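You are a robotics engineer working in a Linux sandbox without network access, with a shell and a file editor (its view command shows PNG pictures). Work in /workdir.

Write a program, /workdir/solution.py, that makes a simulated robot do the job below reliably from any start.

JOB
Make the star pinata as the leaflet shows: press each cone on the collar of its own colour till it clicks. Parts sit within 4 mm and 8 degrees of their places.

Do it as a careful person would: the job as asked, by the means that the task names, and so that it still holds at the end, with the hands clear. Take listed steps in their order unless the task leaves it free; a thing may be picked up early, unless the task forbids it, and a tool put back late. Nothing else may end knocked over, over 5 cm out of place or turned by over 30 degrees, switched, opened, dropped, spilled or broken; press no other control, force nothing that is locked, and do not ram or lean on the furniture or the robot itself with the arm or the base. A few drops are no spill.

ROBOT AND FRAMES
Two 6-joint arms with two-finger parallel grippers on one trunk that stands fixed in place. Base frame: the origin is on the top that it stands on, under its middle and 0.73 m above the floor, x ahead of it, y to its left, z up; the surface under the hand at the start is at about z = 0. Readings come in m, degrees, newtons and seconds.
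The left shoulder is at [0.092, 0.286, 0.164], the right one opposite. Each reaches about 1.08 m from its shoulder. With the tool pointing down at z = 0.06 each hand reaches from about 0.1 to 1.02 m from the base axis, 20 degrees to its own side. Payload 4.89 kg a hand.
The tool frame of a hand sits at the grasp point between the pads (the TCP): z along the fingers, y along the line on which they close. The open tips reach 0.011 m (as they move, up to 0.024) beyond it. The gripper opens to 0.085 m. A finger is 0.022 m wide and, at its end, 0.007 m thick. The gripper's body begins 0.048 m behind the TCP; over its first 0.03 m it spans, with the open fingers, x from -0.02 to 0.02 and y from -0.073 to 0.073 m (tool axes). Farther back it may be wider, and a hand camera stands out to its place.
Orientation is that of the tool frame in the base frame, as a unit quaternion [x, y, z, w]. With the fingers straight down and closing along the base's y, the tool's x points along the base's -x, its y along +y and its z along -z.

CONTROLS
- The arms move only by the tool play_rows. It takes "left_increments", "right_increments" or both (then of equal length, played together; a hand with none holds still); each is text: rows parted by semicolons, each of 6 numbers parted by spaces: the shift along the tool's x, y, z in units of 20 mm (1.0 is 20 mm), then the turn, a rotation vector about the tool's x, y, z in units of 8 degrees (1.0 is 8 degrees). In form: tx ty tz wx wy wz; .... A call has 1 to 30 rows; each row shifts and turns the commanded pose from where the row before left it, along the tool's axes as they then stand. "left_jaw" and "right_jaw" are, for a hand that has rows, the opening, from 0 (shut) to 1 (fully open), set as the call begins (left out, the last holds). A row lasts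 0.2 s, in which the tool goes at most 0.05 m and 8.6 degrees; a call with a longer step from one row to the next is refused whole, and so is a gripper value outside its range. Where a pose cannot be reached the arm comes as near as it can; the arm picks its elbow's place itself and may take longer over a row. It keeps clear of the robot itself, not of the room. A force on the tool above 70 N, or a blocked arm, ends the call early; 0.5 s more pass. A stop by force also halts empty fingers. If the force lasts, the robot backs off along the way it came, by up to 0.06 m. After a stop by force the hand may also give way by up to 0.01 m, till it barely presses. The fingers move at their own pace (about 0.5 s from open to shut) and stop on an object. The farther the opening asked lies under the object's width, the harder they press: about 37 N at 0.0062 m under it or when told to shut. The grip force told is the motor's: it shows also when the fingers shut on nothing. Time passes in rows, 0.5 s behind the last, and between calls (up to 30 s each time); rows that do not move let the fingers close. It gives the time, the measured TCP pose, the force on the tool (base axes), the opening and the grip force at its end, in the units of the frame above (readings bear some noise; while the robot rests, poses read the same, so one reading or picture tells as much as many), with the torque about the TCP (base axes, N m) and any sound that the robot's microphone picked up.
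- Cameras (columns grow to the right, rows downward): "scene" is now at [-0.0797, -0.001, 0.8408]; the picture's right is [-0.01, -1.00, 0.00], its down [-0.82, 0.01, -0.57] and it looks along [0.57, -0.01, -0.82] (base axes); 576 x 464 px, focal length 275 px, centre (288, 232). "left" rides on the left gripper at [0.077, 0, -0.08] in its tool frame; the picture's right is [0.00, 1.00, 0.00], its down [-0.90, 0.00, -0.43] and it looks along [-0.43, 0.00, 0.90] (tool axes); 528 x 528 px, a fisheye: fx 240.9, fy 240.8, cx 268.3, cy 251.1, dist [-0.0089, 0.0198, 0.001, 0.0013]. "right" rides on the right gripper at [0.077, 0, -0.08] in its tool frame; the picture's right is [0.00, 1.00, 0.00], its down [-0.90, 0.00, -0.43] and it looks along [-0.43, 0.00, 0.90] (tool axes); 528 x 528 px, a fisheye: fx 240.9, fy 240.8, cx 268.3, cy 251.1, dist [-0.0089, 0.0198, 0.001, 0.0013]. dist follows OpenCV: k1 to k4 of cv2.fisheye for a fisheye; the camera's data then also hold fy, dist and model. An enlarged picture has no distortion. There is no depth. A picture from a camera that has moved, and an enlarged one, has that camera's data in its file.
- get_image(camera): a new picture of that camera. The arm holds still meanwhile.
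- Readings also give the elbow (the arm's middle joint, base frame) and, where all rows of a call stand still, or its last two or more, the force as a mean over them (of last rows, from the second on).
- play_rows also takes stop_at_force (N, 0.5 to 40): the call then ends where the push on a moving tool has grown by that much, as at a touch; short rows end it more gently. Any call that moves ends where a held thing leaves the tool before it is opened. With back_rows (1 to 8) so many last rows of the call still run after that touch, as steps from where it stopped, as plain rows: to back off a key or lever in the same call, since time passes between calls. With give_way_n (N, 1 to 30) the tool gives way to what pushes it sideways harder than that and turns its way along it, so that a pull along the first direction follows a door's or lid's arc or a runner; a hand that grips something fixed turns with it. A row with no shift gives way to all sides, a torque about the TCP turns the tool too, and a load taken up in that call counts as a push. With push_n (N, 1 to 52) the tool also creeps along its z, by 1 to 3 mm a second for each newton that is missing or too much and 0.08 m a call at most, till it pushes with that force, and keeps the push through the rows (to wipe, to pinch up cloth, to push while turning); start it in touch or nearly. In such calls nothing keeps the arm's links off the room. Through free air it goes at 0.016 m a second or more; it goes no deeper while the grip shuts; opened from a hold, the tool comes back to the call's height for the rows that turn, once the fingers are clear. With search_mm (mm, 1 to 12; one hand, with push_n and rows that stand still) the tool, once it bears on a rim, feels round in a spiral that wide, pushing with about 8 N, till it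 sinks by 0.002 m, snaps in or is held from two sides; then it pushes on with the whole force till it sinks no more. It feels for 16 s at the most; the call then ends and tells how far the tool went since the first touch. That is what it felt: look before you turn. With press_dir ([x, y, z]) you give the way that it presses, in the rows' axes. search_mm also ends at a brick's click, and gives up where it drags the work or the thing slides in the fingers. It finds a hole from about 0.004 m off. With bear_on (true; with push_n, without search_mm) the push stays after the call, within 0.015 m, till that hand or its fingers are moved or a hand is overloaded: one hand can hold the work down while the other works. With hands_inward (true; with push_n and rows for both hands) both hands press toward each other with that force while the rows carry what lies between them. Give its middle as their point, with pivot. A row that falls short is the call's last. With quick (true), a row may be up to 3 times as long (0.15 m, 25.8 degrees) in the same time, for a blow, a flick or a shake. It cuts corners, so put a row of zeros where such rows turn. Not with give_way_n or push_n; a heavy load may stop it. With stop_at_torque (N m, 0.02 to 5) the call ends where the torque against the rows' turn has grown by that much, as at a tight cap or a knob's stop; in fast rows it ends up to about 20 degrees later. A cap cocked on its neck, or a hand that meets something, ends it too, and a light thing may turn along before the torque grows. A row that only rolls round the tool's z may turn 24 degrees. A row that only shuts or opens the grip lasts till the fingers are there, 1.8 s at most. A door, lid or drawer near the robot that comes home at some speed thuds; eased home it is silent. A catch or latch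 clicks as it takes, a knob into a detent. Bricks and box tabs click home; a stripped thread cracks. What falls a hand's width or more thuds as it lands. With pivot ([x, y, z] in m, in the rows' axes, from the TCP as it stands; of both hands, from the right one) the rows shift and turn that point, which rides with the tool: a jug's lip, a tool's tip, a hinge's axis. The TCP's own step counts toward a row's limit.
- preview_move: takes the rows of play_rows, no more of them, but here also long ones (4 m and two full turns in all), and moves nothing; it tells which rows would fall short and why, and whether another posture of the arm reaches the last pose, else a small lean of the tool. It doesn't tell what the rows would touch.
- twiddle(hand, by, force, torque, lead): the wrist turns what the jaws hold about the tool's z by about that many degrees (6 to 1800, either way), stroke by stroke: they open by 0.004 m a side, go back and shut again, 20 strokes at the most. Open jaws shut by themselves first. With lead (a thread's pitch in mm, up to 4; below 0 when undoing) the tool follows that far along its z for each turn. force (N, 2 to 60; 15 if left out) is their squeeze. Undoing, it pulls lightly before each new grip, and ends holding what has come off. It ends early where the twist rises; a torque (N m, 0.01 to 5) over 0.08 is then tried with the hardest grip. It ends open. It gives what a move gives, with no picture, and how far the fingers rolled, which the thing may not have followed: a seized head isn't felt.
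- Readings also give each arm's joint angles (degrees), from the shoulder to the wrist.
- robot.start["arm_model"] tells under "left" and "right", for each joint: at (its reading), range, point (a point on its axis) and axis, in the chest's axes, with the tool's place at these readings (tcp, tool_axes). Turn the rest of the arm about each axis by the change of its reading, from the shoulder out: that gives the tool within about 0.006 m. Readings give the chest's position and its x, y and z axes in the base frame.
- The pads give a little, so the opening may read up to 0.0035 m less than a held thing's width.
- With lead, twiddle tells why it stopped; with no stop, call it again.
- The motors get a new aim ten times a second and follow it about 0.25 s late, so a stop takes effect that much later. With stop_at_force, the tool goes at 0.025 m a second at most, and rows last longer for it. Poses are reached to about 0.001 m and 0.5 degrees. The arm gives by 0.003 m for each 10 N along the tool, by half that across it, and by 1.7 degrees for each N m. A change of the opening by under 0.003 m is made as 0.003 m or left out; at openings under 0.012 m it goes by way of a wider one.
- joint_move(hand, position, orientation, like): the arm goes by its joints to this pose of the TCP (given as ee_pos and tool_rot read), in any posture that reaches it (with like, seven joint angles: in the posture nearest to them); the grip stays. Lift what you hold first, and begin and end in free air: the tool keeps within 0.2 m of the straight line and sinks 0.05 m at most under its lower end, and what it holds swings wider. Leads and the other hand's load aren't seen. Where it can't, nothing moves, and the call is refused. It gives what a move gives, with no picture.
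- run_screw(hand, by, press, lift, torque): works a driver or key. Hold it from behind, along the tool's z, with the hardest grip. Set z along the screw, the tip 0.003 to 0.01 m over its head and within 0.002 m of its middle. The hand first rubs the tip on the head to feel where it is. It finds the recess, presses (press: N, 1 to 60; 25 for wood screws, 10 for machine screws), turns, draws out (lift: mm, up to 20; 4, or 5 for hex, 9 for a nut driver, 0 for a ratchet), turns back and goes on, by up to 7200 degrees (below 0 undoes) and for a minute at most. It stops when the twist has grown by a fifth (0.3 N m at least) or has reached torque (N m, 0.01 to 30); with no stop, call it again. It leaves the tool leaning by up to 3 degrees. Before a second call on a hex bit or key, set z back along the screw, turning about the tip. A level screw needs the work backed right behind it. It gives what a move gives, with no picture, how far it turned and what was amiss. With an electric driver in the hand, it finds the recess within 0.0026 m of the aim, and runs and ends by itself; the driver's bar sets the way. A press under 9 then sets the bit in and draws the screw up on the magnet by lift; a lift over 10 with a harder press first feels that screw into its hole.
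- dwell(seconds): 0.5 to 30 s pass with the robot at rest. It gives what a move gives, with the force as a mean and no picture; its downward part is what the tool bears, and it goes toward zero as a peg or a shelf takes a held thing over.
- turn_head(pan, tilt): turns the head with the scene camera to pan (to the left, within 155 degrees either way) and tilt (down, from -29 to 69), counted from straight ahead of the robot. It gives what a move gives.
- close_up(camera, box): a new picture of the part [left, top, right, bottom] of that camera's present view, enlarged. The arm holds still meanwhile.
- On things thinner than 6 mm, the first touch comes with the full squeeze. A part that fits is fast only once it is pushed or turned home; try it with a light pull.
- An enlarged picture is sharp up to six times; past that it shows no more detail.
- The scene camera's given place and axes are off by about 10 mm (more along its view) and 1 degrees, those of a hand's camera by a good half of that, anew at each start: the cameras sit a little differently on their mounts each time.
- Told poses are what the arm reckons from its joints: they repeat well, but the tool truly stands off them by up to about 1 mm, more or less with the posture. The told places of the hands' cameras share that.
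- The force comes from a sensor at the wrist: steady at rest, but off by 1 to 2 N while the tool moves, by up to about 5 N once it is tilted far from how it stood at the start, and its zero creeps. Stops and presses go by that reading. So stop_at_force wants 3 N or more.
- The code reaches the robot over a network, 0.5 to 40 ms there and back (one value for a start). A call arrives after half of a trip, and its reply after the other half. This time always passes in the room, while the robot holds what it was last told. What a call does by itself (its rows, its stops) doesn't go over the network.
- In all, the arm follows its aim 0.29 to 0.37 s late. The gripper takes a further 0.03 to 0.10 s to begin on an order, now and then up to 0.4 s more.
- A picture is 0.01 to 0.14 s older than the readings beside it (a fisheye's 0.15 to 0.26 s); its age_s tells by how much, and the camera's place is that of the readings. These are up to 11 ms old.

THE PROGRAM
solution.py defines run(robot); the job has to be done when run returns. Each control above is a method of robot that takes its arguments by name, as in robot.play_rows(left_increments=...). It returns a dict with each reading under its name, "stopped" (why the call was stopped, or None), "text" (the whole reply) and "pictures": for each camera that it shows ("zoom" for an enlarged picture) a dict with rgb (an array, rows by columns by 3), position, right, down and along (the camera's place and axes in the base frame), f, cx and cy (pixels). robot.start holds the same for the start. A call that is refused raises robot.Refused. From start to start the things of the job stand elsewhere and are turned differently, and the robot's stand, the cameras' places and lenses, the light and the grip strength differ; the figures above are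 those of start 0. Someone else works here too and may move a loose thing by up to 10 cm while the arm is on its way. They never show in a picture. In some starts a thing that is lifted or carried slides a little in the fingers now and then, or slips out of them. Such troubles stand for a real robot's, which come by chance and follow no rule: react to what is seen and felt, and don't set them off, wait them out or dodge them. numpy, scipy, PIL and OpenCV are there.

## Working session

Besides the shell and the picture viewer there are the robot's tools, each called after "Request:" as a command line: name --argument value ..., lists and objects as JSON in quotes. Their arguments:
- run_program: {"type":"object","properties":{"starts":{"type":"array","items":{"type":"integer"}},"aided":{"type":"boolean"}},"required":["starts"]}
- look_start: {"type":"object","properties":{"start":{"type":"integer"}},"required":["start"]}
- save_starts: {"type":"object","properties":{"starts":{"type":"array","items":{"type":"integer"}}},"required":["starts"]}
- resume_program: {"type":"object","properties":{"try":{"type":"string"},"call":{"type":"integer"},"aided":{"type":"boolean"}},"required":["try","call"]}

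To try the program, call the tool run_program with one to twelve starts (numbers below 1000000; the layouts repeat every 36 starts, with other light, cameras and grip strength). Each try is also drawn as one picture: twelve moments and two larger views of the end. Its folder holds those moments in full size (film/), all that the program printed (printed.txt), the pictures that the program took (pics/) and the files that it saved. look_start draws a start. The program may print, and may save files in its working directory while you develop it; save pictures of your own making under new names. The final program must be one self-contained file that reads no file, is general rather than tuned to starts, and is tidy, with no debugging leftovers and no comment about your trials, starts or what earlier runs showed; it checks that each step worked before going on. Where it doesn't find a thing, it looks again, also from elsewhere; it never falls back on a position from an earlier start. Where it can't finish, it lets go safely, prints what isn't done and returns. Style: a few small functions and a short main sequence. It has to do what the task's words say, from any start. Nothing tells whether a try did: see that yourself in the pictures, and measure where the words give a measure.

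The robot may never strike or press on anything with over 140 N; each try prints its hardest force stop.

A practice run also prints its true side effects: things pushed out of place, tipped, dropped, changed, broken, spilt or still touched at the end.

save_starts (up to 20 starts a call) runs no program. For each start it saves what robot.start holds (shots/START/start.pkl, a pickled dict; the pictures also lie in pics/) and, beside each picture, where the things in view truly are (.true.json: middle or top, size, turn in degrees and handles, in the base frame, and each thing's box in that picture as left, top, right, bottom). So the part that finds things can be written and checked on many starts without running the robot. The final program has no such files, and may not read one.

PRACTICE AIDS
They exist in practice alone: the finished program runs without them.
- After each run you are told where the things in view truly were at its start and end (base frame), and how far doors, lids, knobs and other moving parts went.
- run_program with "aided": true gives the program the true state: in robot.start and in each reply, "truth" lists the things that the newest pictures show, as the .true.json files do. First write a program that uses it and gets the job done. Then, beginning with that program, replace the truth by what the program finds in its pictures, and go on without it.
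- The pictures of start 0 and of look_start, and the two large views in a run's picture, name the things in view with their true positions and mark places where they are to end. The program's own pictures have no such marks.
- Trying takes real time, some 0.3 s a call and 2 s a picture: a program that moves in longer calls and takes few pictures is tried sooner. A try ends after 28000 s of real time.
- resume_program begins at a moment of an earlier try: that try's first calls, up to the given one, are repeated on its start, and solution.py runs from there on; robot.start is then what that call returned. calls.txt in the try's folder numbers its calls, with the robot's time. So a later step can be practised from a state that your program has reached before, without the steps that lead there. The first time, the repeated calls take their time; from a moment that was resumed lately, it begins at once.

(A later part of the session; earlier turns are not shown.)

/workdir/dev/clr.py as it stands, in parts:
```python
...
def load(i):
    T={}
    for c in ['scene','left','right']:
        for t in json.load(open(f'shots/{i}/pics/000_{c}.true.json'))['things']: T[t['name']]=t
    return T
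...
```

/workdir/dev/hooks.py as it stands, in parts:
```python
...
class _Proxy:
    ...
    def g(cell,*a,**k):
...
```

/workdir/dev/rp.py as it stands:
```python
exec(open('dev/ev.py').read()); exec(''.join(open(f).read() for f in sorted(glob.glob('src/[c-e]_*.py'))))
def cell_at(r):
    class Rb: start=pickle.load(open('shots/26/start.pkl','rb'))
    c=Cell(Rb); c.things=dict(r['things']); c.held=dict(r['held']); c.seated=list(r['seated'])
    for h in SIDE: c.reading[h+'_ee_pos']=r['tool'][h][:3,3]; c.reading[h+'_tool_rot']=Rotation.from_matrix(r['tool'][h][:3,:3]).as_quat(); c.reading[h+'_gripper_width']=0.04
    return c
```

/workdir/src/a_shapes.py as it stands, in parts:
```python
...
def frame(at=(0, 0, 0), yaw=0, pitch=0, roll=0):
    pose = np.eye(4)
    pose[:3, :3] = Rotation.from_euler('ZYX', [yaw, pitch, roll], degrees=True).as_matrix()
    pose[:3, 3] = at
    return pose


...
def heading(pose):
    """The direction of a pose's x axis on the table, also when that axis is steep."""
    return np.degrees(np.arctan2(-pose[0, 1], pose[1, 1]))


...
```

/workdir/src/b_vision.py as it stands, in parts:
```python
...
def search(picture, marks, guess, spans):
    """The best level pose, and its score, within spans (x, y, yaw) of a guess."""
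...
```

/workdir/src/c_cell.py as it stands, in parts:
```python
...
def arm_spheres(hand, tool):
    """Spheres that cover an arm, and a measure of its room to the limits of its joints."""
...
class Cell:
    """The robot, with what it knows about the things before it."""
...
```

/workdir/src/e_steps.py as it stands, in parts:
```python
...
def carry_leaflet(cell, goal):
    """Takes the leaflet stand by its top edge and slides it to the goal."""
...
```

```bash
cd /workdir && cat > dev/dbg3.py <<'EOF'
exec(open('dev/rp.py').read())
import re
for d in sorted(glob.glob('runs/024*'))+sorted(glob.glob('runs/018*')):
    R=pickle.load(open(d+'/rec.pkl','rb')); txt=open(d+'/debug.txt').read(); P=[i for i,r in enumerate(R) if r['who']=='place_leaflet']
    if not P: continue
    home=R[P[0]]['things']['leaflet']; seen=set()
    for m in re.finditer(r'spot p(\d+) place_leaflet leaflet \[\] \(([^)]*)\) (\S+).*\n.*carry_leaflet #.*\n((?:.*\n){1,7})',txt):
        r=R[int(m.group(1))]; back=len(r['seated'])>0
        if back in seen: continue
        seen.add(back); c=cell_at(r); c.things['leaflet']=frame(np.array(eval(m.group(2)))/1000,float(m.group(3)))
        goal=home if back else frame((0.19,0,0))
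        def travel(self,hand,g,opening=None):
            G=inv(c.things['leaflet'])@g@frame((0,0,0.06)); T=goal@G
            res=re.search(r'place_leaflet leaflet \[\] (\S+ \S+)|TROUBLE.*',m.group(4))
            print(d[5:],'back' if back else 'go  ',hand[0],'along %.2f lean %.0f cam %.0f'%(G[1,3],np.degrees(np.arcsin(G[1,2])),np.sign(G[1,0])),'room %.0f %.0f'%tuple(1000*arm_spheres(hand,x)[1] for x in (c.things['leaflet']@G,T)),m.group(2),m.group(3),'->',(goal[:2,3]*1000).round(),round(heading(goal)),':',res and (res.group(1) or res.group(0)[-30:]))
            raise Trouble
        Cell.travel=travel
        try: carry_leaflet(c,goal)
        except Trouble: pass
EOF
python3 dev/dbg3.py; sed -n '20,58p' runs/024_start13/debug.txt | cut -c1-120 | grep -v leaflet
```

```text
024_start11 go   r along -0.05 lean 20 cam -1 room 107 98 196,27,0 4 -> [190.   0.] 0 : (190,0,0) -0
024_start11 back r along -0.05 lean 20 cam -1 room 98 106 190,0,0 -0 -> [196.  27.] 4 : d not get there (out of reach)
024_start13 go   l along 0.05 lean -20 cam 1 room 82 98 169,39,0 2 -> [190.   0.] 0 : (196,48,0) -3
024_start13 back l along 0.05 lean -20 cam 1 room 106 84 196,-12,0 -0 -> [163.  42.] 3 : (184,48,0) -2
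024_start14 go   l along 0.05 lean -20 cam 1 room 61 98 184,51,0 -3 -> [190.   0.] 0 : (193,48,0) 2
024_start14 back l along -0.00 lean -20 cam 1 room 97 90 196,51,0 -0 -> [184.  48.] -4 : (187,51,0) 2
024_start25 go   r along -0.05 lean 20 cam -1 room 66 98 187,-42,0 3 -> [190.   0.] 0 : (196,-6,0) 2
024_start25 back r along -0.05 lean 20 cam -1 room 89 66 196,-6,0 2 -> [187. -42.] 3 : (187,-45,0) 3
024_start30 go   l along 0.05 lean -20 cam 1 room 54 98 220,51,0 -6 -> [190.   0.] 0 : (199,-12,0) -0
024_start30 back r along 0.00 lean 40 cam 1 room 37 99 199,-12,0 -0 -> [220.  51.] -4 : (220,63,0) -4
024_start37 go   l along 0.10 lean -0 cam 1 room 53 84 226,120,0 4 -> [190.   0.] 0 : (193,12,0) -0
024_start37 back r along -0.10 lean 20 cam -1 room 92 133 163,6,0 -6 -> [226. 120.] 4 : (238,75,0) -2
024_start38 go   l along 0.10 lean -0 cam 1 room 34 84 235,126,0 -0 -> [190.   0.] 0 : (193,3,0) -0
024_start38 back l along 0.10 lean -0 cam 1 room 87 34 196,0,0 -2 -> [235. 126.] 0 : (235,126,0) -2
024_start53 go   l along 0.05 lean -20 cam 1 room 82 98 172,18,0 -3 -> [190.   0.] 0 : (187,0,0) -0
024_start53 back l along 0.05 lean -20 cam 1 room 98 82 193,0,0 -0 -> [172.  18.] -3 : (193,21,0) -10
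024_start8 go   r along -0.05 lean 20 cam -1 room 93 98 211,30,0 12 -> [190.   0.] 0 : (190,0,0) -2
024_start8 back r along -0.05 lean 20 cam -1 room 98 93 193,0,0 -0 -> [211.  30.] 12 : (220,12,0) 7
024_start9 go   l along 0.05 lean -20 cam 1 room 42 98 208,66,0 -7 -> [190.   0.] 0 : (187,3,0) -0
024_start9 back l along 0.05 lean -20 cam 1 room 97 41 187,3,0 -0 -> [208.  66.] -7 : (211,60,0) -9
018_start1 go   l along 0.10 lean -0 cam 1 room 17 84 163,132,0 -7 -> [190.   0.] 0 : d not get there (out of reach)
018_start1 back l along 0.10 lean -0 cam 1 room 86 15 193,-6,0 -2 -> [163. 132.] -7 : (181,129,0) -10
018_start10 go   r along -0.05 lean 20 cam -1 room 81 98 190,-15,0 3 -> [190.   0.] 0 : (190,0,0) -0
018_start10 back r along -0.05 lean 20 cam -1 room 98 81 190,0,0 -0 -> [190. -15.] 3 : (199,-18,0) 4
018_start19 go   l along 0.05 lean -20 cam 1 room 63 98 217,87,0 9 -> [190.   0.] 0 : (193,9,0) -0
018_start19 back r along -0.05 lean 40 cam 1 room 16 65 193,9,0 -0 -> [217.  90.] 9 : he right hand has no clear way
018_start2 go   l along 0.10 lean -0 cam 1 room 56 84 220,111,0 2 -> [190.   0.] 0 : (190,3,0) -2
018_start2 back r along -0.05 lean 40 cam 1 room 18 95 193,6,0 -2 -> [220. 111.] 2 : he right hand has no clear way
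018_start3 go   r along -0.05 lean 20 cam -1 room 59 98 175,-57,0 3 -> [190.   0.] 0 : (190,0,0) -0
018_start3 back r along -0.05 lean 20 cam -1 room 98 59 190,0,0 -0 -> [175. -57.] 3 : (178,-60,0) 3
018_start5 go   r along -0.05 lean 20 cam -1 room 102 98 214,18,0 3 -> [190.   0.] 0 : (190,0,0) -0
018_start5 back l along 0.05 lean -0 cam 1 room 83 -20 190,0,0 -0 -> [199. 249.] 4 : the left hand has no clear way
018_start9 go   l along 0.05 lean -20 cam 1 room 42 98 205,66,0 -7 -> [190.   0.] 0 : (193,0,0) -0
018_start9 back l along 0.05 lean -20 cam 1 room 98 41 193,0,0 -0 -> [205.  66.] -7 : (205,72,0) -7
   60 grasp left #24
   67   squeeze 2.0>2.7@24
   67   width 0.0027 24.1 off (0.1,-0.7,-0.5) F [-0.9  1.1 -0.1]
   85 recover #35
   95 grasp left #38
  102   squeeze 2.0>3.0@24
  102   width 0.003 23.5 off (0.9,-0.1,-0.6) F [ 0.2  2.1 -0.5]
  121 recover #49
  131 grasp right #52
  138   squeeze 2.0>3.0@24
  138   width 0.003 23.6 off (0.3,0.9,0.3) F [-1.3 -0.6  0.1]
  155 recover #63
  167 grasp left #67
  173   squeeze 2.0>2.7@24
  173   width 0.0027 23.7 off (0.5,0.1,-0.6) F [-0.3  1.6  0.1]
  175    #72 stopped in row 7 (left hand): the held thing left the tool {}
  176 fit_cone blue #72
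  176   spot p18 survey pink [] None
  176   spot p18 survey pink [0.82, 0.41] (381,162,29) -50 err(0.4,-1.9,0.5) tilt 99.9/98
  176 pick_up left pink #73
  185   spot p19 look_at pink [0.93, 0.4] (381,163,28) -52 err(0.8,-1.2,0.1) tilt 97.8/98
  185 grasp left #75
  193   squeeze 37.0>38.4@3 33.8>38.0@14
  193   width 0.038 14.3 off (-0.0,-0.5,0.2) F [-1.  -1.5  0.6]
  196   fit p20 pick_up pink 0.98 moved (-0.4,-0.7,-1.9) (-0.0,-1.2,0.3) err(-0.2,-1.1,-1.0) tilt 96.6/98
  196 put_aside left #81
  212 hold_ball right blue #86
  212 turn_ball right #86
```

```bash
cd /workdir; for s in 38 14 53; do echo "== $s"; grep -B9 -A9 'left the tool {' runs/024_start$s/debug.txt | grep -v 'TROUBLE\|^--' | cut -c1-125; done; grep -h RETIGHTEN runs/024*/debug.txt | wc -l
```

```text
== 38
  168   spot p16 look_at ball [0.89] (610,51,68) -31 err(-0.5,-0.6,0.3) yaw 0.2
  168 grasp right #69
  185   squeeze 46.0>45.6@0 42.8>45.6@6 46.1>45.6@7 41.1>45.1@11 45.1>45.9@1 40.1>45.1@14 44.1>45.1@2 39.1>45.1@18
  185   width 0.0451 18.4 off (0.3,-0.3,-0.6) F [1.8 1.6 1. ]
  185 pick_up left blue #79
  188   spot p17 look_at blue [0.88, 0.35] (475,334,31) 90 err(-0.2,-0.5,-5.6) tilt 90.5/90
  188 grasp left #81
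  197   squeeze 37.0>38.1@2 33.8>35.6@17
  197   width 0.0356 17.1 off (0.7,1.2,2.6) F [-1.2 -2.6  9.2]
  197    #86 stopped in row 7 (left hand): the held thing left the tool {}
  200   RETIGHTEN 0.0292 0.1
  200 recover #87
  215 fit_cone blue #93
  215   spot p18 survey pink [0.61, 0.34] (391,307,30) 92 err(1.5,-28.2,2.6) tilt 97.0/99
  215 hold_ball right blue #94
  220   spot p19 look_at ball [0.89] (610,51,68) -31 err(-0.4,-0.5,0.4) yaw 0.3
  220 grasp right #96
  234   squeeze 46.0>46.4@0 42.8>45.6@5 46.1>45.6@5 41.1>45.6@11 45.1>45.6@2 40.1>45.6@17
  234   width 0.0456 16.6 off (-0.5,-0.5,0.1) F [0.7 0.9 1. ]
  234 pick_up left blue #104
  237   spot p20 look_at blue [0.88, 0.29] (476,328,29) 90 err(0.1,-0.4,-5.8) tilt 90.3/90
  237 grasp left #106
  241    #109 stopped in row 2 (left hand): the held thing left the tool {}
  253   squeeze 37.0>35.9@6 36.4>38.3@0 31.4>35.9@11 35.4>36.5@1 30.4>35.9@13 34.4>35.9@2 29.4>35.6@17
  253   width 0.0356 17.3 off (0.9,1.6,5.2) F [-0.3 -1.4 -1.3]
  256   fit p21 pick_up blue 0.93 moved (-0.1,-0.4,4.1) (0.0,0.0,0.8) err(-0.4,-0.4,-2.2) tilt 90.4/90
  256 line_up left #117
  260   fit p22 line_up blue 0.97 moved (0.5,0.2,0.9) (-0.0,-1.1,-0.2) err(-0.7,0.1,-1.0) tilt 89.2/90
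  260   fit p22 line_up ball 0.91 moved (-1.3,0.4,0.1) (0.0,0.0,-0.2) err(-0.3,0.5,0.5) yaw 0.1
  262 push_home left #120
  266     push_home (611.8,186.4,69.0) F [-0.4  4.6 -2.2] other [ 0.7 -4.   1.2] w 0.0359 18.3
  267     push_home (612.1,184.7,69.1) F [ 0.   7.9 -2.5] other [ 0.7 -7.9  1.6] w 0.0359 17.8
  673   squeeze 46.0>47.5@4 42.8>47.5@14 46.8>47.5@1 41.8>47.5@16
  673   width 0.0475 15.8 off (0.1,0.3,0.0) F [ 0.1 -1.2 -0.5]
  685   spot p53 look_at ball [0.56] (609,50,66) 30 err(-0.2,-2.2,-2.1) yaw -0.8
  685 grasp left #353
  699   squeeze 46.0>45.9@1 42.8>45.1@6 45.6>45.1@5 40.6>45.1@10 44.6>45.1@1 39.6>45.1@14
  699   width 0.0451 14.2 off (0.5,0.3,0.9) F [-0.2 -2.  -0.2]
  699 pick_up right green #361
  703   spot p54 look_at green [0.96, 0.4] (656,-230,32) -92 err(-1.3,-0.8,-4.2) tilt 89.9/90
  703 grasp right #363
  709    #367 stopped in row 4 (right hand): the held thing left the tool {}
  721   squeeze 37.0>38.1@1 33.8>35.6@8 36.1>35.9@0 31.1>35.6@10 35.1>35.9@0 30.1>35.6@13 34.1>35.9@3 29.1>35.6@17
  721   width 0.0356 17.1 off (0.3,-0.6,3.7) F [0.1 1.6 1.4]
  723   fit p55 pick_up green 1.00 moved (-0.1,0.6,2.4) (0.0,0.3,1.6) err(-0.1,-0.9,-1.6) tilt 90.2/90
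  723 line_up right #375
  727   fit p56 line_up green 0.97 moved (-0.1,-0.4,0.6) (-0.0,-0.1,0.5) err(-0.5,-0.9,-1.2) tilt 89.8/89
  727   fit p56 line_up ball 0.95 moved (0.0,-1.3,0.2) (-0.0,0.0,0.1) err(0.5,-3.3,-1.9) yaw 0.3
  728 push_home right #378
  732     push_home (610.1,-84.3,66.2) F [-0.8  0.5  0.8] other [-0.4 -1.5 -0.2] w 0.0359 18.9
  734     push_home (610.0,-83.4,66.2) F [ 0.7 -4.4  0.7] other [-0.2  1.1 -0.7] w 0.0359 18.5
== 14
  165   squeeze 46.0>46.2@0 42.8>45.6@14
  165   width 0.0456 14.4 off (-0.4,-0.1,-0.0) F [-0.9  0.5 -0.8]
  165 pick_up left blue #69
  168   spot p18 look_at blue [0.4, 0.7] (476,341,26) 90 err(1.0,5.5,-11.6) tilt 94.6/90
  168 grasp left #71
  180   squeeze 37.0>37.1@2 33.8>33.7@7 34.2>33.7@7 29.2>33.7@22
  180   width 0.0337 22.1 off (-0.9,1.7,3.8) F [-11.    4.9  15.1]
  182   fit p19 pick_up blue 0.84 moved (-6.3,-0.1,4.1) (0.0,4.2,-0.0) err(0.5,1.0,-1.6) tilt 98.8/100
  182 line_up left #79
  182    #80 stopped in row 6 (left hand): the held thing left the tool {'heard': 'thud'}
  186   RETIGHTEN 0.0241 0.1
  186 recover #81
  200 fit_cone blue #87
  200   spot p20 survey pink [0.42, 0.29] (391,304,30) 93 err(1.7,-27.7,2.7) tilt 96.8/99
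  200 pick_up left blue #88
  209   spot p21 look_at blue [1.0, 0.43] (466,281,28) 91 err(0.4,1.8,-0.0) tilt 99.1/99
  212 grasp left #92
  351   spot p31 look_at ball [0.84] (612,52,68) 29 err(0.7,0.5,-0.1) yaw -0.7
  351 grasp right #158
  362   squeeze 46.0>45.6@0 42.8>45.6@13 46.1>45.6@0 41.1>45.6@20
  362   width 0.0456 20.2 off (0.6,-0.3,0.1) F [-1.3 -1.2  0.4]
  362 pick_up left yellow #164
  365   spot p32 look_at yellow [0.9, 0.32] (655,335,36) 88 err(1.4,1.5,0.1) tilt 89.0/90
  365 grasp left #166
  376   squeeze 37.0>37.1@0 33.8>36.0@8 36.5>36.0@8 31.5>35.7@19
  376   width 0.0357 19.3 off (0.1,-0.4,-0.0) F [-2.   1.1  1.3]
  376    #173 stopped in row 9 (left hand): the held thing left the tool {}
  380   RETIGHTEN 0.0265 0.0
  380 recover #174
  394 fit_cone yellow #180
  394 pick_up left yellow #181
  398   spot p34 look_at yellow [0.87, 0.38] (663,307,32) 90 err(0.9,1.1,-2.1) tilt 93.4/93
  398 grasp left #183
  409   squeeze 37.0>37.1@0 33.8>36.4@9 36.9>36.4@10 31.9>36.4@21
== 53
  397 pick_up left orange #191
  400   spot p36 look_at orange [0.24, 0.5] (566,244,21) 92 err(-0.1,9.6,-15.0) tilt 90.1/90
  402   spot p37 look_at orange [0.29, 0.79] (566,236,36) 93 err(-0.4,1.0,-0.0) tilt 89.1/90
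  404   spot p38 look_at orange [0.22, 0.43] (566,244,21) 92 err(-0.5,9.3,-15.2) tilt 91.4/90
  406   spot p39 look_at orange [0.29, 0.41] (566,243,25) 92 err(-0.4,8.6,-11.3) tilt 91.8/90
  406 grasp left #199
  408    #201 stopped in row 11 (left hand): the force on the tool changed by as much as was asked {}
  416   squeeze 37.0>36.8@0 33.8>34.0@0 30.6>33.1@20
  416   width 0.0331 19.6 off (-0.4,0.4,7.9) F [ 0.3 -0.9 -0.9]
  416    #206 stopped in row 8 (right hand): the held thing left the tool {}
  420   RETIGHTEN 0.0329 21.0
  420 recover #207
  420 put_aside left #207
  443 fit_cone orange #215
  443 hold_ball right orange #216
  447   spot p41 look_at ball [0.82] (607,-51,67) -91 err(-0.5,-0.6,-0.6) yaw 0.3
  447 grasp right #218
  676   squeeze 46.0>47.1@5 47.6>47.1@5 42.6>47.1@22
  676   width 0.0471 22.1 off (-0.3,-0.1,-0.3) F [-0.7  0.1  1. ]
  687   spot p61 look_at ball [0.76] (607,-43,67) 30 err(0.1,-1.1,-1.0) yaw 0.3
  687 grasp left #353
  699   squeeze 46.0>46.5@0 42.8>44.9@7 45.4>44.9@7 40.4>44.9@19
  699   width 0.0449 18.7 off (-0.2,-0.3,0.6) F [-2.2 -0.5  0.2]
  699 pick_up right green #359
  702   spot p62 look_at green [0.97, 0.37] (657,-326,31) -91 err(0.3,-1.1,-4.6) tilt 90.2/90
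  702 grasp right #361
  708    #365 stopped in row 4 (right hand): the held thing left the tool {}
  713   squeeze 37.0>37.3@0 33.8>35.2@5 35.7>35.2@5 30.7>34.7@16
  713   width 0.0347 16.2 off (-0.8,-0.9,2.4) F [-1.5  0.6  0.3]
  716   fit p63 pick_up green 0.98 moved (-0.4,0.1,1.7) (0.0,-0.7,0.7) err(0.5,-0.7,-3.2) tilt 89.5/90
  716 line_up right #369
  719   fit p64 line_up green 1.00 moved (0.2,0.0,0.8) (0.0,0.3,0.2) err(0.1,-0.6,-2.1) tilt 90.4/90
  719   fit p64 line_up ball 0.86 moved (-1.7,-1.5,0.2) (-0.0,0.0,0.1) err(-0.6,-2.2,-0.8) yaw 0.4
  720 push_home right #372
  724     push_home (606.7,-179.3,67.2) F [-1.  -4.  -0.7] other [-2.1  2.1 -0.3] w 0.0357 17.8
  726     push_home (606.7,-178.1,66.8) F [-1.7 -5.9 -1.4] other [-2.   4.4 -0.3] w 0.0357 17.7
6
```

```bash
cd /workdir && echo "== 37"; sed -n '/fit_cone pink/,/leaflet/p' runs/024_start37/debug.txt | cut -c1-125 | head -50; echo "== 17"; grep -B5 'TROUBLE in \(grasp\|check_seat\)' runs/024_start17/debug.txt | cut -c1-125
```

```text
== 37
  690 fit_cone pink #365
  690   spot p66 survey pink [] None
  690   spot p66 survey pink [0.1, 0.21] None
  690 pick_up right pink #367
  698   spot p68 look_at pink [0.1, 0.15] None
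  698   spot p69 look_at pink [0.12, 0.1] None
  698   spot p69 look_at pink [0.12, 0.1, 0.13, 0.12] None
  698   TROUBLE in pick_up the pink one is not in sight
  698   TROUBLE in fit_cone the pink one is not in sight
  698 recover #370
  709 fit_cone pink #373
  709   spot p70 survey pink [] None
  709   spot p70 survey pink [0.26, 0.22] None
  709 pick_up right pink #375
  709   TROUBLE in pick_up the right hand has no clear way
  709   TROUBLE in fit_cone the right hand has no clear way
  709 recover #375
  709 fit_cone pink #375
  709   spot p72 survey pink [] None
  709   spot p72 survey pink [0.26, 0.22] None
  709 pick_up right pink #377
  709   TROUBLE in pick_up the right hand has no clear way
  709   TROUBLE in fit_cone the right hand has no clear way
  709 recover #377
  709 fit_cone pink #377
  709   spot p74 survey pink [] None
  709   spot p74 survey pink [0.3, 0.25] None
  709 pick_up right pink #379
  709   TROUBLE in pick_up the right hand has no clear way
  709   TROUBLE in fit_cone the right hand has no clear way
  709 recover #379
  709   spot p76 place_leaflet leaflet [] (163,6,0) -6 
== 17
   51   spot p10 survey pink [0.65, 0.44] (581,-4,29) 100 err(0.4,1.3,0.4) tilt 98.8/98
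   51 pick_up left pink #21
   60   spot p11 look_at pink [0.97, 0.36] (581,-2,30) 101 err(-0.5,2.8,1.2) tilt 98.2/98
   63 grasp left #24
   65    #26 stopped in row 7 (left hand): the force on the tool changed by as much as was asked {}
   66   TROUBLE in grasp the left hand met something
--
   78   spot p12 survey pink [0.67, 0.44] (581,-4,29) 100 err(-0.0,1.3,0.2) tilt 98.7/98
   78 pick_up left pink #31
   84   spot p13 look_at pink [0.93, 0.37] (581,-3,29) 101 err(-0.4,2.2,0.8) tilt 97.2/98
   84 grasp left #33
   86    #35 stopped in row 7 (left hand): the force on the tool changed by as much as was asked {}
   88   TROUBLE in grasp the left hand met something
--
  513 check_seat right red #272
  513   fit p45 sits_right ball 0.52 moved (-4.2,-2.3,1.2) (-1.3,-0.6,-0.8) err(-1.3,1.2,-1.0) yaw -0.3
  513   fit p45 sits_right red 0.52 moved (-12.6,1.6,-0.0) (-0.0,0.0,1.2) err(-3.5,26.5,28.7) tilt 89.7/111
  517   fit p46 sits_right ball 0.54 moved (2.0,-0.7,1.6) (-0.0,0.5,0.1) err(-1.8,-0.8,0.6) yaw -0.2
  517   fit p46 sits_right red 0.54 moved (1.4,-11.5,0.0) (0.0,0.0,-14.0) err(-15.8,11.4,20.1) tilt 99.3/111
  517   TROUBLE in check_seat the red cone does not sit right
```

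```bash
cd /workdir && sed -n '/fit_cone red/,/fit_cone purple/p' runs/024_start17/debug.txt | cut -c1-135 | sed -n '8,42p'; echo; sed -n '/fit_cone blue/,/hold_ball/p' runs/024_start37/debug.txt | cut -c1-135 | head -24;  python3 - <<'EOF'
import pickle
R=pickle.load(open('/workdir/runs/024_start37/rec.pkl','rb')); last=None
for i,r in enumerate(R):
    t=r['truth'].get('pink'); e=r['things'].get('pink')
    k=(t and t['centre'], None if e is None else e[:2,3].round(2).tolist())
    if k!=last: last=k; print(i,r['who'],r['camera'],k)
EOF
```

```text
  421   spot p39 look_at red [0.99, 0.4] (566,-330,31) -92 err(-0.3,0.3,-4.9) tilt 90.3/90
  421 grasp right #207
  427    #211 stopped in row 4 (right hand): the held thing left the tool {}
  431   squeeze 37.0>37.2@0 33.8>34.3@2 30.6>34.1@14
  431   width 0.0341 14.2 off (1.2,-1.1,3.5) F [-0.5  1.   0.8]
  433   fit p40 pick_up red 0.98 moved (-0.0,1.1,-0.4) (0.0,-2.2,-0.2) err(-0.5,0.6,-5.6) tilt 88.2/90
  433 line_up right #214
  436   fit p41 line_up red 0.97 moved (-0.1,0.2,1.1) (0.0,0.3,0.2) err(-0.0,0.0,-3.7) tilt 90.5/92
  436   fit p41 line_up ball 0.91 moved (3.0,1.1,0.2) (0.0,-0.0,0.8) err(0.2,-1.8,-1.1) yaw 0.2
  438   fit p42 line_up red 0.95 moved (0.1,-0.1,0.1) (-0.0,-0.8,0.1) err(0.0,-0.2,-3.5) tilt 89.8/92
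  438   fit p42 line_up ball 0.86 moved (-0.0,-0.3,0.0) (-0.0,-0.0,0.2) err(-0.2,-1.9,-1.1) yaw 0.4
  439 push_home right #219
  443     push_home (614.9,-182.3,68.8) F [-0.8 -6.  -0.7] other [-0.1  5.6  0.6] w 0.0343 16.4
  444     push_home (614.7,-180.8,68.7) F [-1.4 -9.3 -0.7] other [-0.3  9.2  0.4] w 0.0343 16.2
  446     push_home (614.6,-178.8,69.1) F [ -0.7 -12.6  -1.8] other [-0.1 13.6  0.4] w 0.0343 16.3
  447     push_home (614.6,-177.5,68.7) F [ -0.2 -13.7  -1.7] other [-0.3 15.2  0.5] w 0.0348 15.6
  448     push_home (614.8,-175.7,68.0) F [  0.1 -17.2  -1.7] other [-0.4 17.6  0.8] w 0.0348 16.1
  450     push_home (614.9,-174.3,68.5) F [  0.4 -20.4  -1.8] other [-0.9 21.4  0.7] w 0.0348 16.1
  451     push_home (614.7,-173.0,68.7) F [  0.8 -23.7  -1.4] other [-0.6 24.8  0.5] w 0.0348 15.4
  452     push_home (614.7,-171.6,68.8) F [  0.9 -26.3  -1.5] other [-1.1 27.3  0.9] w 0.0348 16.3
  454     push_home (614.9,-169.7,68.5) F [  0.7 -28.8  -1.6] other [-1.  29.2  0.8] w 0.0348 17.6
  455     push_home (615.3,-167.9,68.3) F [  1.2 -30.5  -1.5] other [-0.9 30.9  0.6] w 0.0353 18.8
  456     push_home (615.0,-165.7,68.4) F [  0.9 -32.2  -1.2] other [-1.2 32.6  0.4] w 0.0355 20.0
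  457     push_home (614.6,-163.6,68.5) F [  1.4 -33.1  -1.5] other [-1.1 33.8  0.4] w 0.0355 20.1
  459     push_home (615.3,-161.9,67.9) F [  1.2 -33.9  -1.1] other [-1.2 35.1  0.5] w 0.036 21.1
  460     push_home (614.5,-159.1,68.2) F [  1.2 -34.1  -1.2] other [-1.2 34.9  0.6] w 0.036 22.2
  461     push_home (614.4,-157.0,68.4) F [  1.1 -36.1  -1.1] other [-1.3 36.7  0.7] w 0.036 21.8
  462     push_home (614.9,-154.7,68.9) F [  1.7 -36.7  -0.8] other [-1.6 37.5  0.6] w 0.0365 23.2
  464     push_home (614.5,-152.8,68.8) F [  2.4 -38.2  -1. ] other [-2.7 39.7  0.5] w 0.0365 24.2
  466     push_home (615.4,-151.8,68.7) F [  1.6 -41.4  -0.2] other [-1.4 41.1  0. ] w 0.0365 24.8
  467     push_home (614.9,-149.8,68.5) F [  0.9 -44.1  -0.5] other [-1.  43.6  0.1] w 0.0367 24.4
  468     push_home (615.0,-148.3,68.6) F [  0.6 -47.   -0.6] other [-0.4 46.6  0. ] w 0.0367 25.2
  469     relax (613.9,-155.3,68.2) F [  0.8 -25.5  -0.7] other [-0.9 29.   0.5] w 0.0367 25.3
  471     relax (613.4,-159.0,67.6) F [ -0.6 -13.6   0.2] other [ 0.1 17.5  0.5] w 0.0367 25.5
  472     relax (613.8,-161.4,67.2) F [-1.  -6.4 -0.4] other [ 0.2 10.2  0. ] w 0.0367 25.2

   88 fit_cone blue #34
   88   spot p12 survey pink [0.27, 0.71] (691,207,28) -18 err(1.1,1.5,2.9) tilt 101.2/101
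   88 pick_up left pink #35
   96   spot p13 look_at pink [0.31, 0.78] (676,212,43) -18 err(-14.6,6.4,18.2) tilt 101.1/101
   98   spot p14 look_at pink [0.34, 0.91] (692,206,25) -17 err(1.6,0.7,-0.1) tilt 100.7/101
  101   spot p15 look_at pink [0.07, 0.89] (691,206,26) -18 err(0.7,0.9,1.0) tilt 101.8/101
  101 grasp left #41
  114   squeeze 37.0>37.2@0 33.8>34.8@1 30.6>34.3@10 34.6>34.8@0 29.6>34.3@14
  114   width 0.0343 14.4 off (-0.3,-0.2,0.3) F [-0.1  2.9  0.7]
  116   fit p16 pick_up pink 0.00 moved (-0.0,-0.0,0.0) (0.0,0.0,0.0) err(1.0,-0.1,1.1) tilt 101.8/101
  116   TROUBLE in pick_up the pink cone is not in the hand as it should be
  116   TROUBLE in fit_cone the pink cone is not in the hand as it should be
  116 recover #50
  116 put_aside left #50
  124   RETIGHTEN 0.0312 13.5
  124    #53 stopped in row 8 (left hand): the force on the tool changed by as much as was asked {}
  134 fit_cone blue #56
  134   spot p17 survey pink [] None
  134   spot p17 survey pink [0.14, 0.26] None
  134   spot p18 survey pink [] None
  134   spot p18 survey pink [0.2, 0.31] None
  134   spot p19 survey pink [] None
  134   spot p19 survey pink [0.24, 0.58] (185,46,19) 146 err(-180.7,-466.2,0.4) tilt 97.6/99
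  134 hold_ball right blue #59
0 get_ready scene ([0.7, 0.202, 0.023], None)
2 sight_ball scene ([0.7, 0.202, 0.023], [0.7, 0.23])
13 look_at left ([0.7, 0.202, 0.023], [0.69, 0.21])
14 look_at left ([0.7, 0.202, 0.023], [0.68, 0.21])
15 look_at left ([0.7, 0.202, 0.023], [0.69, 0.21])
16 pick_up left ([0.7, 0.202, 0.076], [0.69, 0.21])
17 survey scene ([0.357, 0.518, 0.017], [0.38, 0.33])
20 look_at right ([0.357, 0.518, 0.017], [0.18, 0.05])
29 look_at right ([0.357, 0.518, 0.017], [0.19, 0.04])
37 look_at right ([0.357, 0.518, 0.017], [0.19, -0.1])
45 look_at left ([0.357, 0.518, 0.017], [0.19, -0.09])
72 survey scene ([0.357, 0.518, 0.017], [0.15, -0.11])
```

```bash
cd /workdir && ls && ls dev && wc -l src/*.py && cat src/a_shapes.py src/b_vision.py
```

```text
__pycache__
dev
m.png
m2.png
m_scene.png
pics
runs
shots
solution.py
src
src_018
start0
allfake.sh
base.py
build.sh
clr.py
clr2.py
col.py
dbg1.py
dbg2.py
dbg3.py
depth.py
e1.py
e2.py
e3.py
e4.py
e5.py
ed.py
ev.py
fake.py
geo1.py
geo2.py
hooks.py
kin.py
layouts.pkl
leaf.py
leaf2.py
leaf3.py
leaf4.py
leaf5.py
mklay.py
mont.py
refit.py
respot.py
rp.py
show.py
sum.py
t1.py
x1.py
x26.npy
  177 src/a_shapes.py
  165 src/b_vision.py
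  157 src/c_cell.py
  152 src/d_seeing.py
  378 src/e_steps.py
 1029 total
"""Makes the star pinata: presses each of seven cones onto the collar of its colour.

For a side cone the ball is turned so that the collar faces the nearer hand; the other hand
holds the ball from the opposite side. The pink cone goes on top last, against the board.
Lengths are in metres, angles in degrees, and poses are 4 x 4 matrices in the base frame.
"""
from itertools import product

import cv2
import numpy as np
from numpy.linalg import inv, norm
from scipy.ndimage import map_coordinates
from scipy.optimize import least_squares
from scipy.spatial import cKDTree
from scipy.spatial.distance import cdist
from scipy.spatial.transform import Rotation

ORDER = ('blue', 'yellow', 'orange', 'red', 'purple', 'green', 'pink')    # as in the leaflet
SIDE = {'left': 1, 'right': -1}
OTHER = {'left': 'right', 'right': 'left'}
UP = np.array([0.0, 0.0, 1.0])


class Trouble(Exception):
    """A step did not work out; it may be tried again."""


# ---------------------------------------------------------------- geometry

def frame(at=(0, 0, 0), yaw=0, pitch=0, roll=0):
    pose = np.eye(4)
    pose[:3, :3] = Rotation.from_euler('ZYX', [yaw, pitch, roll], degrees=True).as_matrix()
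    pose[:3, 3] = at
    return pose


def moved(pose, shift, turn=(0, 0, 0)):
    """The pose shifted, and turned about its own origin by a rotation vector."""
    new = pose.copy()
    new[:3, :3] = Rotation.from_rotvec(turn, degrees=True).as_matrix() @ pose[:3, :3]
    new[:3, 3] += shift
    return new


def placed(pose, points):
    return points @ pose[:3, :3].T + pose[:3, 3]


def unit(vectors):
    return vectors / np.maximum(norm(vectors, axis=-1, keepdims=True), 1e-9)


def wrapped(angle):
    return (angle + 180) % 360 - 180


def heading(pose):
    """The direction of a pose's x axis on the table, also when that axis is steep."""
    return np.degrees(np.arctan2(-pose[0, 1], pose[1, 1]))


def apart(a, b):
    """The distance between two poses and the angle between their x axes."""
    return norm(a[:3, 3] - b[:3, 3]), np.degrees(np.arccos(min(1, a[:3, 0] @ b[:3, 0])))


def levelled(pose):
    """The same origin and x axis, with the y axis level."""
    x, y, z = pose[:3, 0]
    return frame(pose[:3, 3], np.degrees(np.arctan2(y, x)), -np.degrees(np.arcsin(z)))


def line(a, b, step, long_way=False):
    """Poses from a to b along a straight line, each within a row's reach of the last."""
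    swing = wrapped(heading(b) - heading(a))
    swing -= long_way * np.copysign(360, swing)
    swung = moved(a, 0, swing * UP)
    tilt = Rotation.from_matrix(b[:3, :3] @ swung[:3, :3].T).as_rotvec(degrees=True)
    shift = b[:3, 3] - a[:3, 3]
    count = int(max(norm(shift) / step, (abs(swing) + norm(tilt)) / 7.5)) + 1
    return [moved(moved(swung, t * shift, t * tilt), 0, (t - 1) * swing * UP)
            for t in np.arange(1, count + 1) / count]


def route(start, goal, step, rise, bulge, long_way):
    """Poses that lead up, across and down; the way across may bulge away from the robot."""
    top = max(start[2, 3], goal[2, 3]) + rise
    up, over = [moved(pose, (top - pose[2, 3]) * UP) for pose in (start, goal)]
    across = line(up, over, step, long_way)
    if bulge:
        middle = moved(across[(len(across) - 1) // 2], (bulge, 0, 0))
        across = line(up, middle, step) + line(middle, over, step)
    return line(start, up, step) + across + line(over, goal, step)


# ---------------------------------------------------------------- the things

def profile(*corners):
    """(x, radius) points of a turned shape, from corners in mm from a cone's mouth."""
    corners = (np.array(corners) - [55, 0]) / 1000
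    pieces = [np.linspace(a, b, int(norm(b - a) / 0.004) + 1, endpoint=False)
              for a, b in zip(corners, corners[1:])]
    return np.vstack(pieces + [corners[-1]])


def rings(shape, count=24):
    """The surface of a turned shape: one ring of points around the x axis for each row."""
    angle = np.arange(count) * 2 * np.pi / count
    x, radius = shape[:, :1], shape[:, 1:]
    return np.stack([x + 0 * angle, radius * np.cos(angle), radius * np.sin(angle)], -1)


def grid(*axes):
    return np.array(list(product(*axes)), float)


# A cone's origin is where it is gripped, 55 mm from its mouth; its x axis points to the tip.
FOIL = profile((13.5, 23.6), (110, 5.3))
CONE = profile((0, 27.5), (13.5, 25.5), (111, 5), (131, 8))
COLLAR = profile((2, 23.0), (25, 18.7), (28, 15.5), (28, 13))
FLANK = np.linspace(COLLAR[0], COLLAR[5], 12)    # what a cone before a collar leaves in view
BALL_RADIUS, BALL_HEIGHT, STAR_RADIUS = 0.0735, 0.068, 0.21
BEARING = dict(red=0, yellow=60, blue=120, orange=180, green=240, purple=300)
SEAT = {colour: frame(yaw=angle) @ frame((0.134, 0, 0)) for colour, angle in BEARING.items()}
SEAT['pink'] = frame((0, 0, 0.1185), pitch=-90)
BOARD_TOP = 0.009
# The leaflet's origin is the middle of its foot. On its face, z runs up from the lower edge.
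FACE = frame((0.0965, 0, 0), pitch=-30)
FACE_WIDTH, FACE_HEIGHT = 0.42, 0.303
# Where the cradles hold their cones, from the middle of the board's top.
CRADLES = [frame((x, 0.2825 * side, 0.028), 90 * side) for x in (-0.06, 0.03, 0.12) for side in (1, -1)]
FOOTPRINT = dict(board=('wood', 0.18, 0.37), leaflet=('card', 0.0965, 0.21))


def parts_of(name, seated):
    """The coloured parts of the ball or a cone, as (colour, pose on the thing, shape)."""
    if name != 'ball':
        return [(name, np.eye(4), FOIL)]
    return [(c, seat, FOIL if c in seated else COLLAR) for c, seat in SEAT.items()]


def surface_of(name, seated):
    """Points that cover a thing's surface, in its own frame."""
    if name == 'leaflet':
        return placed(FACE, grid([0], np.linspace(-0.5, 0.5, 43) * FACE_WIDTH,
                                 np.linspace(0, FACE_HEIGHT, 31)))
    if name != 'ball':
        return rings(CONE, 16)[::2].reshape(-1, 3)
    body = BALL_RADIUS * unit(grid(*[np.linspace(-1, 1, 10)] * 3))
    return np.vstack([body] + [placed(seat, rings(CONE if c in seated else COLLAR).reshape(-1, 3))
                               for c, seat in SEAT.items()])


def border(half_x, half_y):
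    """Points around a level rectangle."""
    steps = np.linspace(-0.9, 0.9, 13)
    return np.vstack([grid([-1, 1], steps, [0]), grid(steps, [-1, 1], [0])]) * [half_x, half_y, 0]


def marks_of(name, seated):
    """How a thing looks, roughly: (colour, points on or beside it, weight of a match)."""
    if name in FOOTPRINT:
        colour, x, y = FOOTPRINT[name]
        on, off = [np.vstack([border(x + k * d, y + k * d) for d in (0.003, 0.012)]) for k in (-1, 1)]
        return [(colour, on, 1), ('table', off, 1), ('table', on, -1), (colour, off, -0.3)]
    marks = []
    for colour, pose, shape in parts_of(name, seated):
        rows = shape[3::4] if shape is FOIL else shape[1:6:2]
        on = [(x, k * r, 0) for x, r in rows for k in (-0.6, 0, 0.6)]
        off = [(x, k * (r + 0.012), 0) for x, r in rows for k in (-1, 1)]
        marks += [(colour, placed(pose, np.array(on)), 1 / len(rows)),
                  (colour, placed(pose, np.array(off)), -0.7 / len(rows))]
    if name != 'ball':
        marks.append(('card', rings(profile((7, 26.5)))[0, 4:9], 0.25))
    return marks


# ---------------------------------------------------------------- pictures

# Hue from, to; saturation from, to.
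COLOURS = dict(red=(-6, 13, 0.58, 2), orange=(13, 30, 0.68, 2), yellow=(32, 60, 0.74, 2),
               green=(90, 146, 0.4, 2), blue=(208, 245, 0.43, 2), purple=(252, 316, 0.35, 2),
               pink=(319, 355, 0.45, 2), wood=(24, 52, 0.35, 0.72), table=(130, 230, 0.04, 0.45),
               card=(-40, 100, -1, 0.38))


def sampled(image, pixels):
    return map_coordinates(image, [pixels[..., 1], pixels[..., 0]], order=1)


class Picture:
    """A picture, and the pose of its camera (x right, y down, z along the view)."""

    def __init__(self, data, mount):
        told = np.eye(4)
        told[:3] = np.array([data[k] for k in ('right', 'down', 'along', 'position')]).T
        self.data, self.pose, self.masks = data, told @ mount, {}
        smooth = cv2.GaussianBlur(data['rgb'].astype(np.float32) / 255, (0, 0), 0.8)
        self.hsv = cv2.cvtColor(smooth, cv2.COLOR_RGB2HSV)
        self.channels = cv2.split(np.sqrt(smooth))

    def pixels(self, points):
        local = placed(inv(self.pose), points)
        across, depth = local[..., :2], local[..., 2:]
        if self.data.get('model') == 'fisheye':
            angle = np.arctan2(norm(across, axis=-1, keepdims=True), depth)
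            flat = unit(across) * angle * np.polyval([*self.data['dist'][::-1], 1], angle ** 2)
        else:
            flat = across / np.maximum(depth, 1e-3)
        return flat * self.data['f'] + [self.data['cx'], self.data['cy']]

    def shows(self, pixels):
        return ((pixels > 5) & (pixels < np.array(self.hsv.shape[1::-1]) - 6)).all(-1)

    def shades(self, pixels):
        return np.stack([sampled(channel, pixels) for channel in self.channels], -1)

    def match(self, colour, pixels):
        """How well the picture has this colour at these pixels, from 0 to 1."""
        if colour not in self.masks:
            low, high, pale, strong = COLOURS[colour]
            hue, saturation, value = cv2.split(self.hsv)
            inside = np.min([((high - low) / 2 - abs(wrapped(hue - (low + high) / 2))) / 4,
                             (saturation - pale) / 0.08, (strong - saturation) / 0.08,
                             (value - 0.06) / 0.04], axis=0)
            self.masks[colour] = np.clip(inside + 0.5, 0, 1)
        return sampled(self.masks[colour], pixels)

    def blank(self, points):
        """Paints over what these points span, so that it matches no colour."""
        hull = cv2.convexHull(self.pixels(points).clip(-2000, 2000).astype(np.int32))
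        cv2.fillConvexPoly(self.hsv, hull, (0, 0, 0))
        self.masks = {}


def scores(picture, marks, places):
    """How well the marks match at each place (x, y, z, yaw); 1 is a full match."""
    cos, sin = np.cos(np.radians(places[:, 3:])), np.sin(np.radians(places[:, 3:]))
    total = 0
    for colour, points, weight in marks:
        x, y, z = points.T
        turned = np.stack([cos * x - sin * y, sin * x + cos * y, 0 * cos + z], -1)
        total += weight * picture.match(colour, picture.pixels(turned + places[:, None, :3])).sum(1)
    return total / sum(weight * len(points) for _, points, weight in marks if weight > 0)


def search(picture, marks, guess, spans):
    """The best level pose, and its score, within spans (x, y, yaw) of a guess."""
    best, steps = np.r_[guess[:3, 3], heading(guess)], np.array([0.012, 0.012, min(12, spans[2] / 4)])
    for _ in range(2):
        x, y, yaw = [np.arange(-span, span + step / 2, step) for span, step in zip(spans, steps)]
        places = best + grid(x, y, [0], yaw)
        found = scores(picture, marks, places)
        best, spans, steps = places[found.argmax()], steps * 1.25, steps / 4
    return frame(best[:3], best[3]), found.max()


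def outline(shape, eye):
    """Points where a turned shape's colour ends as seen from eye, and the way outward at each."""
    surface = rings(shape, 48)
    points, along = surface[:-1], np.diff(surface, axis=0)
    around = np.cross([1, 0, 0], points)
    normal = np.cross(around, along)
    facing = (unit(normal) * unit(eye - points)).sum(-1)
    front = facing > 0
    flank = (front != np.roll(front, 1, 1)) & (abs(facing) <= abs(np.roll(facing, 1, 1)))
    flank |= (front != np.roll(front, -1, 1)) & (abs(facing) < abs(np.roll(facing, -1, 1)))
    rim, frill = np.zeros_like(front), np.zeros_like(front)
    rim[1:] = (front[1:] != front[:-1]) & ~flank[1:]
    frill[0] = (facing[0] > 0.3) & (shape is FOIL)
    tangent = np.where(flank[..., None], along, around)
    outward = unit(np.cross(tangent, eye - points))
    outward *= np.sign((outward * np.where(frill[..., None], -along, normal)).sum(-1))[..., None]
    return points[flank | rim | frill], outward[flank | rim | frill]


def edge_offsets(picture, colour, pixels, normals, reach):
    """How far along each normal the colour ends in a sharp edge (nan for none), in pixels."""
    def across(offsets):
        return pixels[:, None] + offsets[:, None] * unit(normals)[:, None]

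    scale = np.median(norm(normals, axis=1))
    width = max(2, int(reach * scale))
    offsets = np.arange(-width, width + 1)
    # Near its outline, foil mirrors other colours; so its own is sought over a band.
    band = np.linspace(1.5, 2 + 0.005 * scale, 5)
    inside = np.max([picture.match(colour, across(offsets - k)) for k in band], axis=0)
    outside = np.max([picture.match(colour, across(offsets + k + 1)) for k in band], axis=0)
    before, step, after = [norm(picture.shades(across(offsets + k + 1)) - picture.shades(across(offsets + k - 1)),
                                axis=2) for k in (-1, 0, 1)]
    merit = np.sqrt(step) * (step >= np.maximum(before, after)) * inside * (1 - 0.75 * outside)
    best = np.arange(len(merit)), (merit * (1 - 0.3 * abs(offsets) / width)).argmax(1)
    between = (after - before) / (4 * step - 2 * before - 2 * after + 1e-9)
    return np.where(merit[best] > 0.1, (offsets + between)[best], np.nan)


def find_edges(picture, parts, pose, reach):
    """Looks for the parts' outlines within reach of where the pose puts them.

    Returns, for each outline point in view: the point, the pixel where its edge was found,
    the edge's normal (in metres for a pixel) and whether there was an edge at all.
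    """
    eye, found = placed(inv(pose), picture.pose[:3, 3]), []
    for colour, seat, shape in parts:
        points, outward = outline(shape, placed(inv(seat), eye))
        points, beside = placed(seat, points), placed(seat, points + 0.001 * outward)
        pixels = picture.pixels(placed(pose, points))
        normals = (picture.pixels(placed(pose, beside)) - pixels) / 0.001
        ray = unit(eye - points)
        behind = ((points * ray).sum(1) < 0) & (norm(np.cross(points, ray), axis=1) < BALL_RADIUS)
        seen = picture.shows(pixels) & ~(behind & (len(parts) > 1))
        if seen.any():
            points, pixels, normals = points[seen], pixels[seen], normals[seen]
            offsets = edge_offsets(picture, colour, pixels, normals, reach)
            found.append((points, pixels + np.nan_to_num(offsets)[:, None] * unit(normals),
                          normals / (normals ** 2).sum(1, keepdims=True), ~np.isnan(offsets)))
    return [np.concatenate(column) for column in zip(*found)]


def fit(picture, parts, guess, spread):
    """The pose that lays the parts' outlines on the picture's, and the share that agrees.

    spread tells how far the guess may be off: along its own x, y, z, then about them.
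    """
    def pose_at(change):
        return guess @ moved(np.eye(4), *np.split(change * spread, 2))

    def gaps(change):
        return ((picture.pixels(placed(pose_at(change), points)) - pixels) * normals).sum(1)

    change = np.zeros(6)
    for reach in (0.014, 0.01, 0.007, 0.005, 0.003, 0.002, 0.0015):
        edges = find_edges(picture, parts, pose_at(change), reach)
        if not edges:
            return guess, 0
        points, pixels, normals, real = edges
        blur = np.maximum(reach / 3, norm(normals, axis=1))
        weight = real * np.sqrt(60 / max(60, real.sum()))
        change = least_squares(lambda c: np.r_[weight * np.arctan(gaps(c) / blur), c], change, max_nfev=10).x
    return pose_at(change), (real & (abs(gaps(change)) < 1.2 * blur)).sum() / max(len(real), 20)
```

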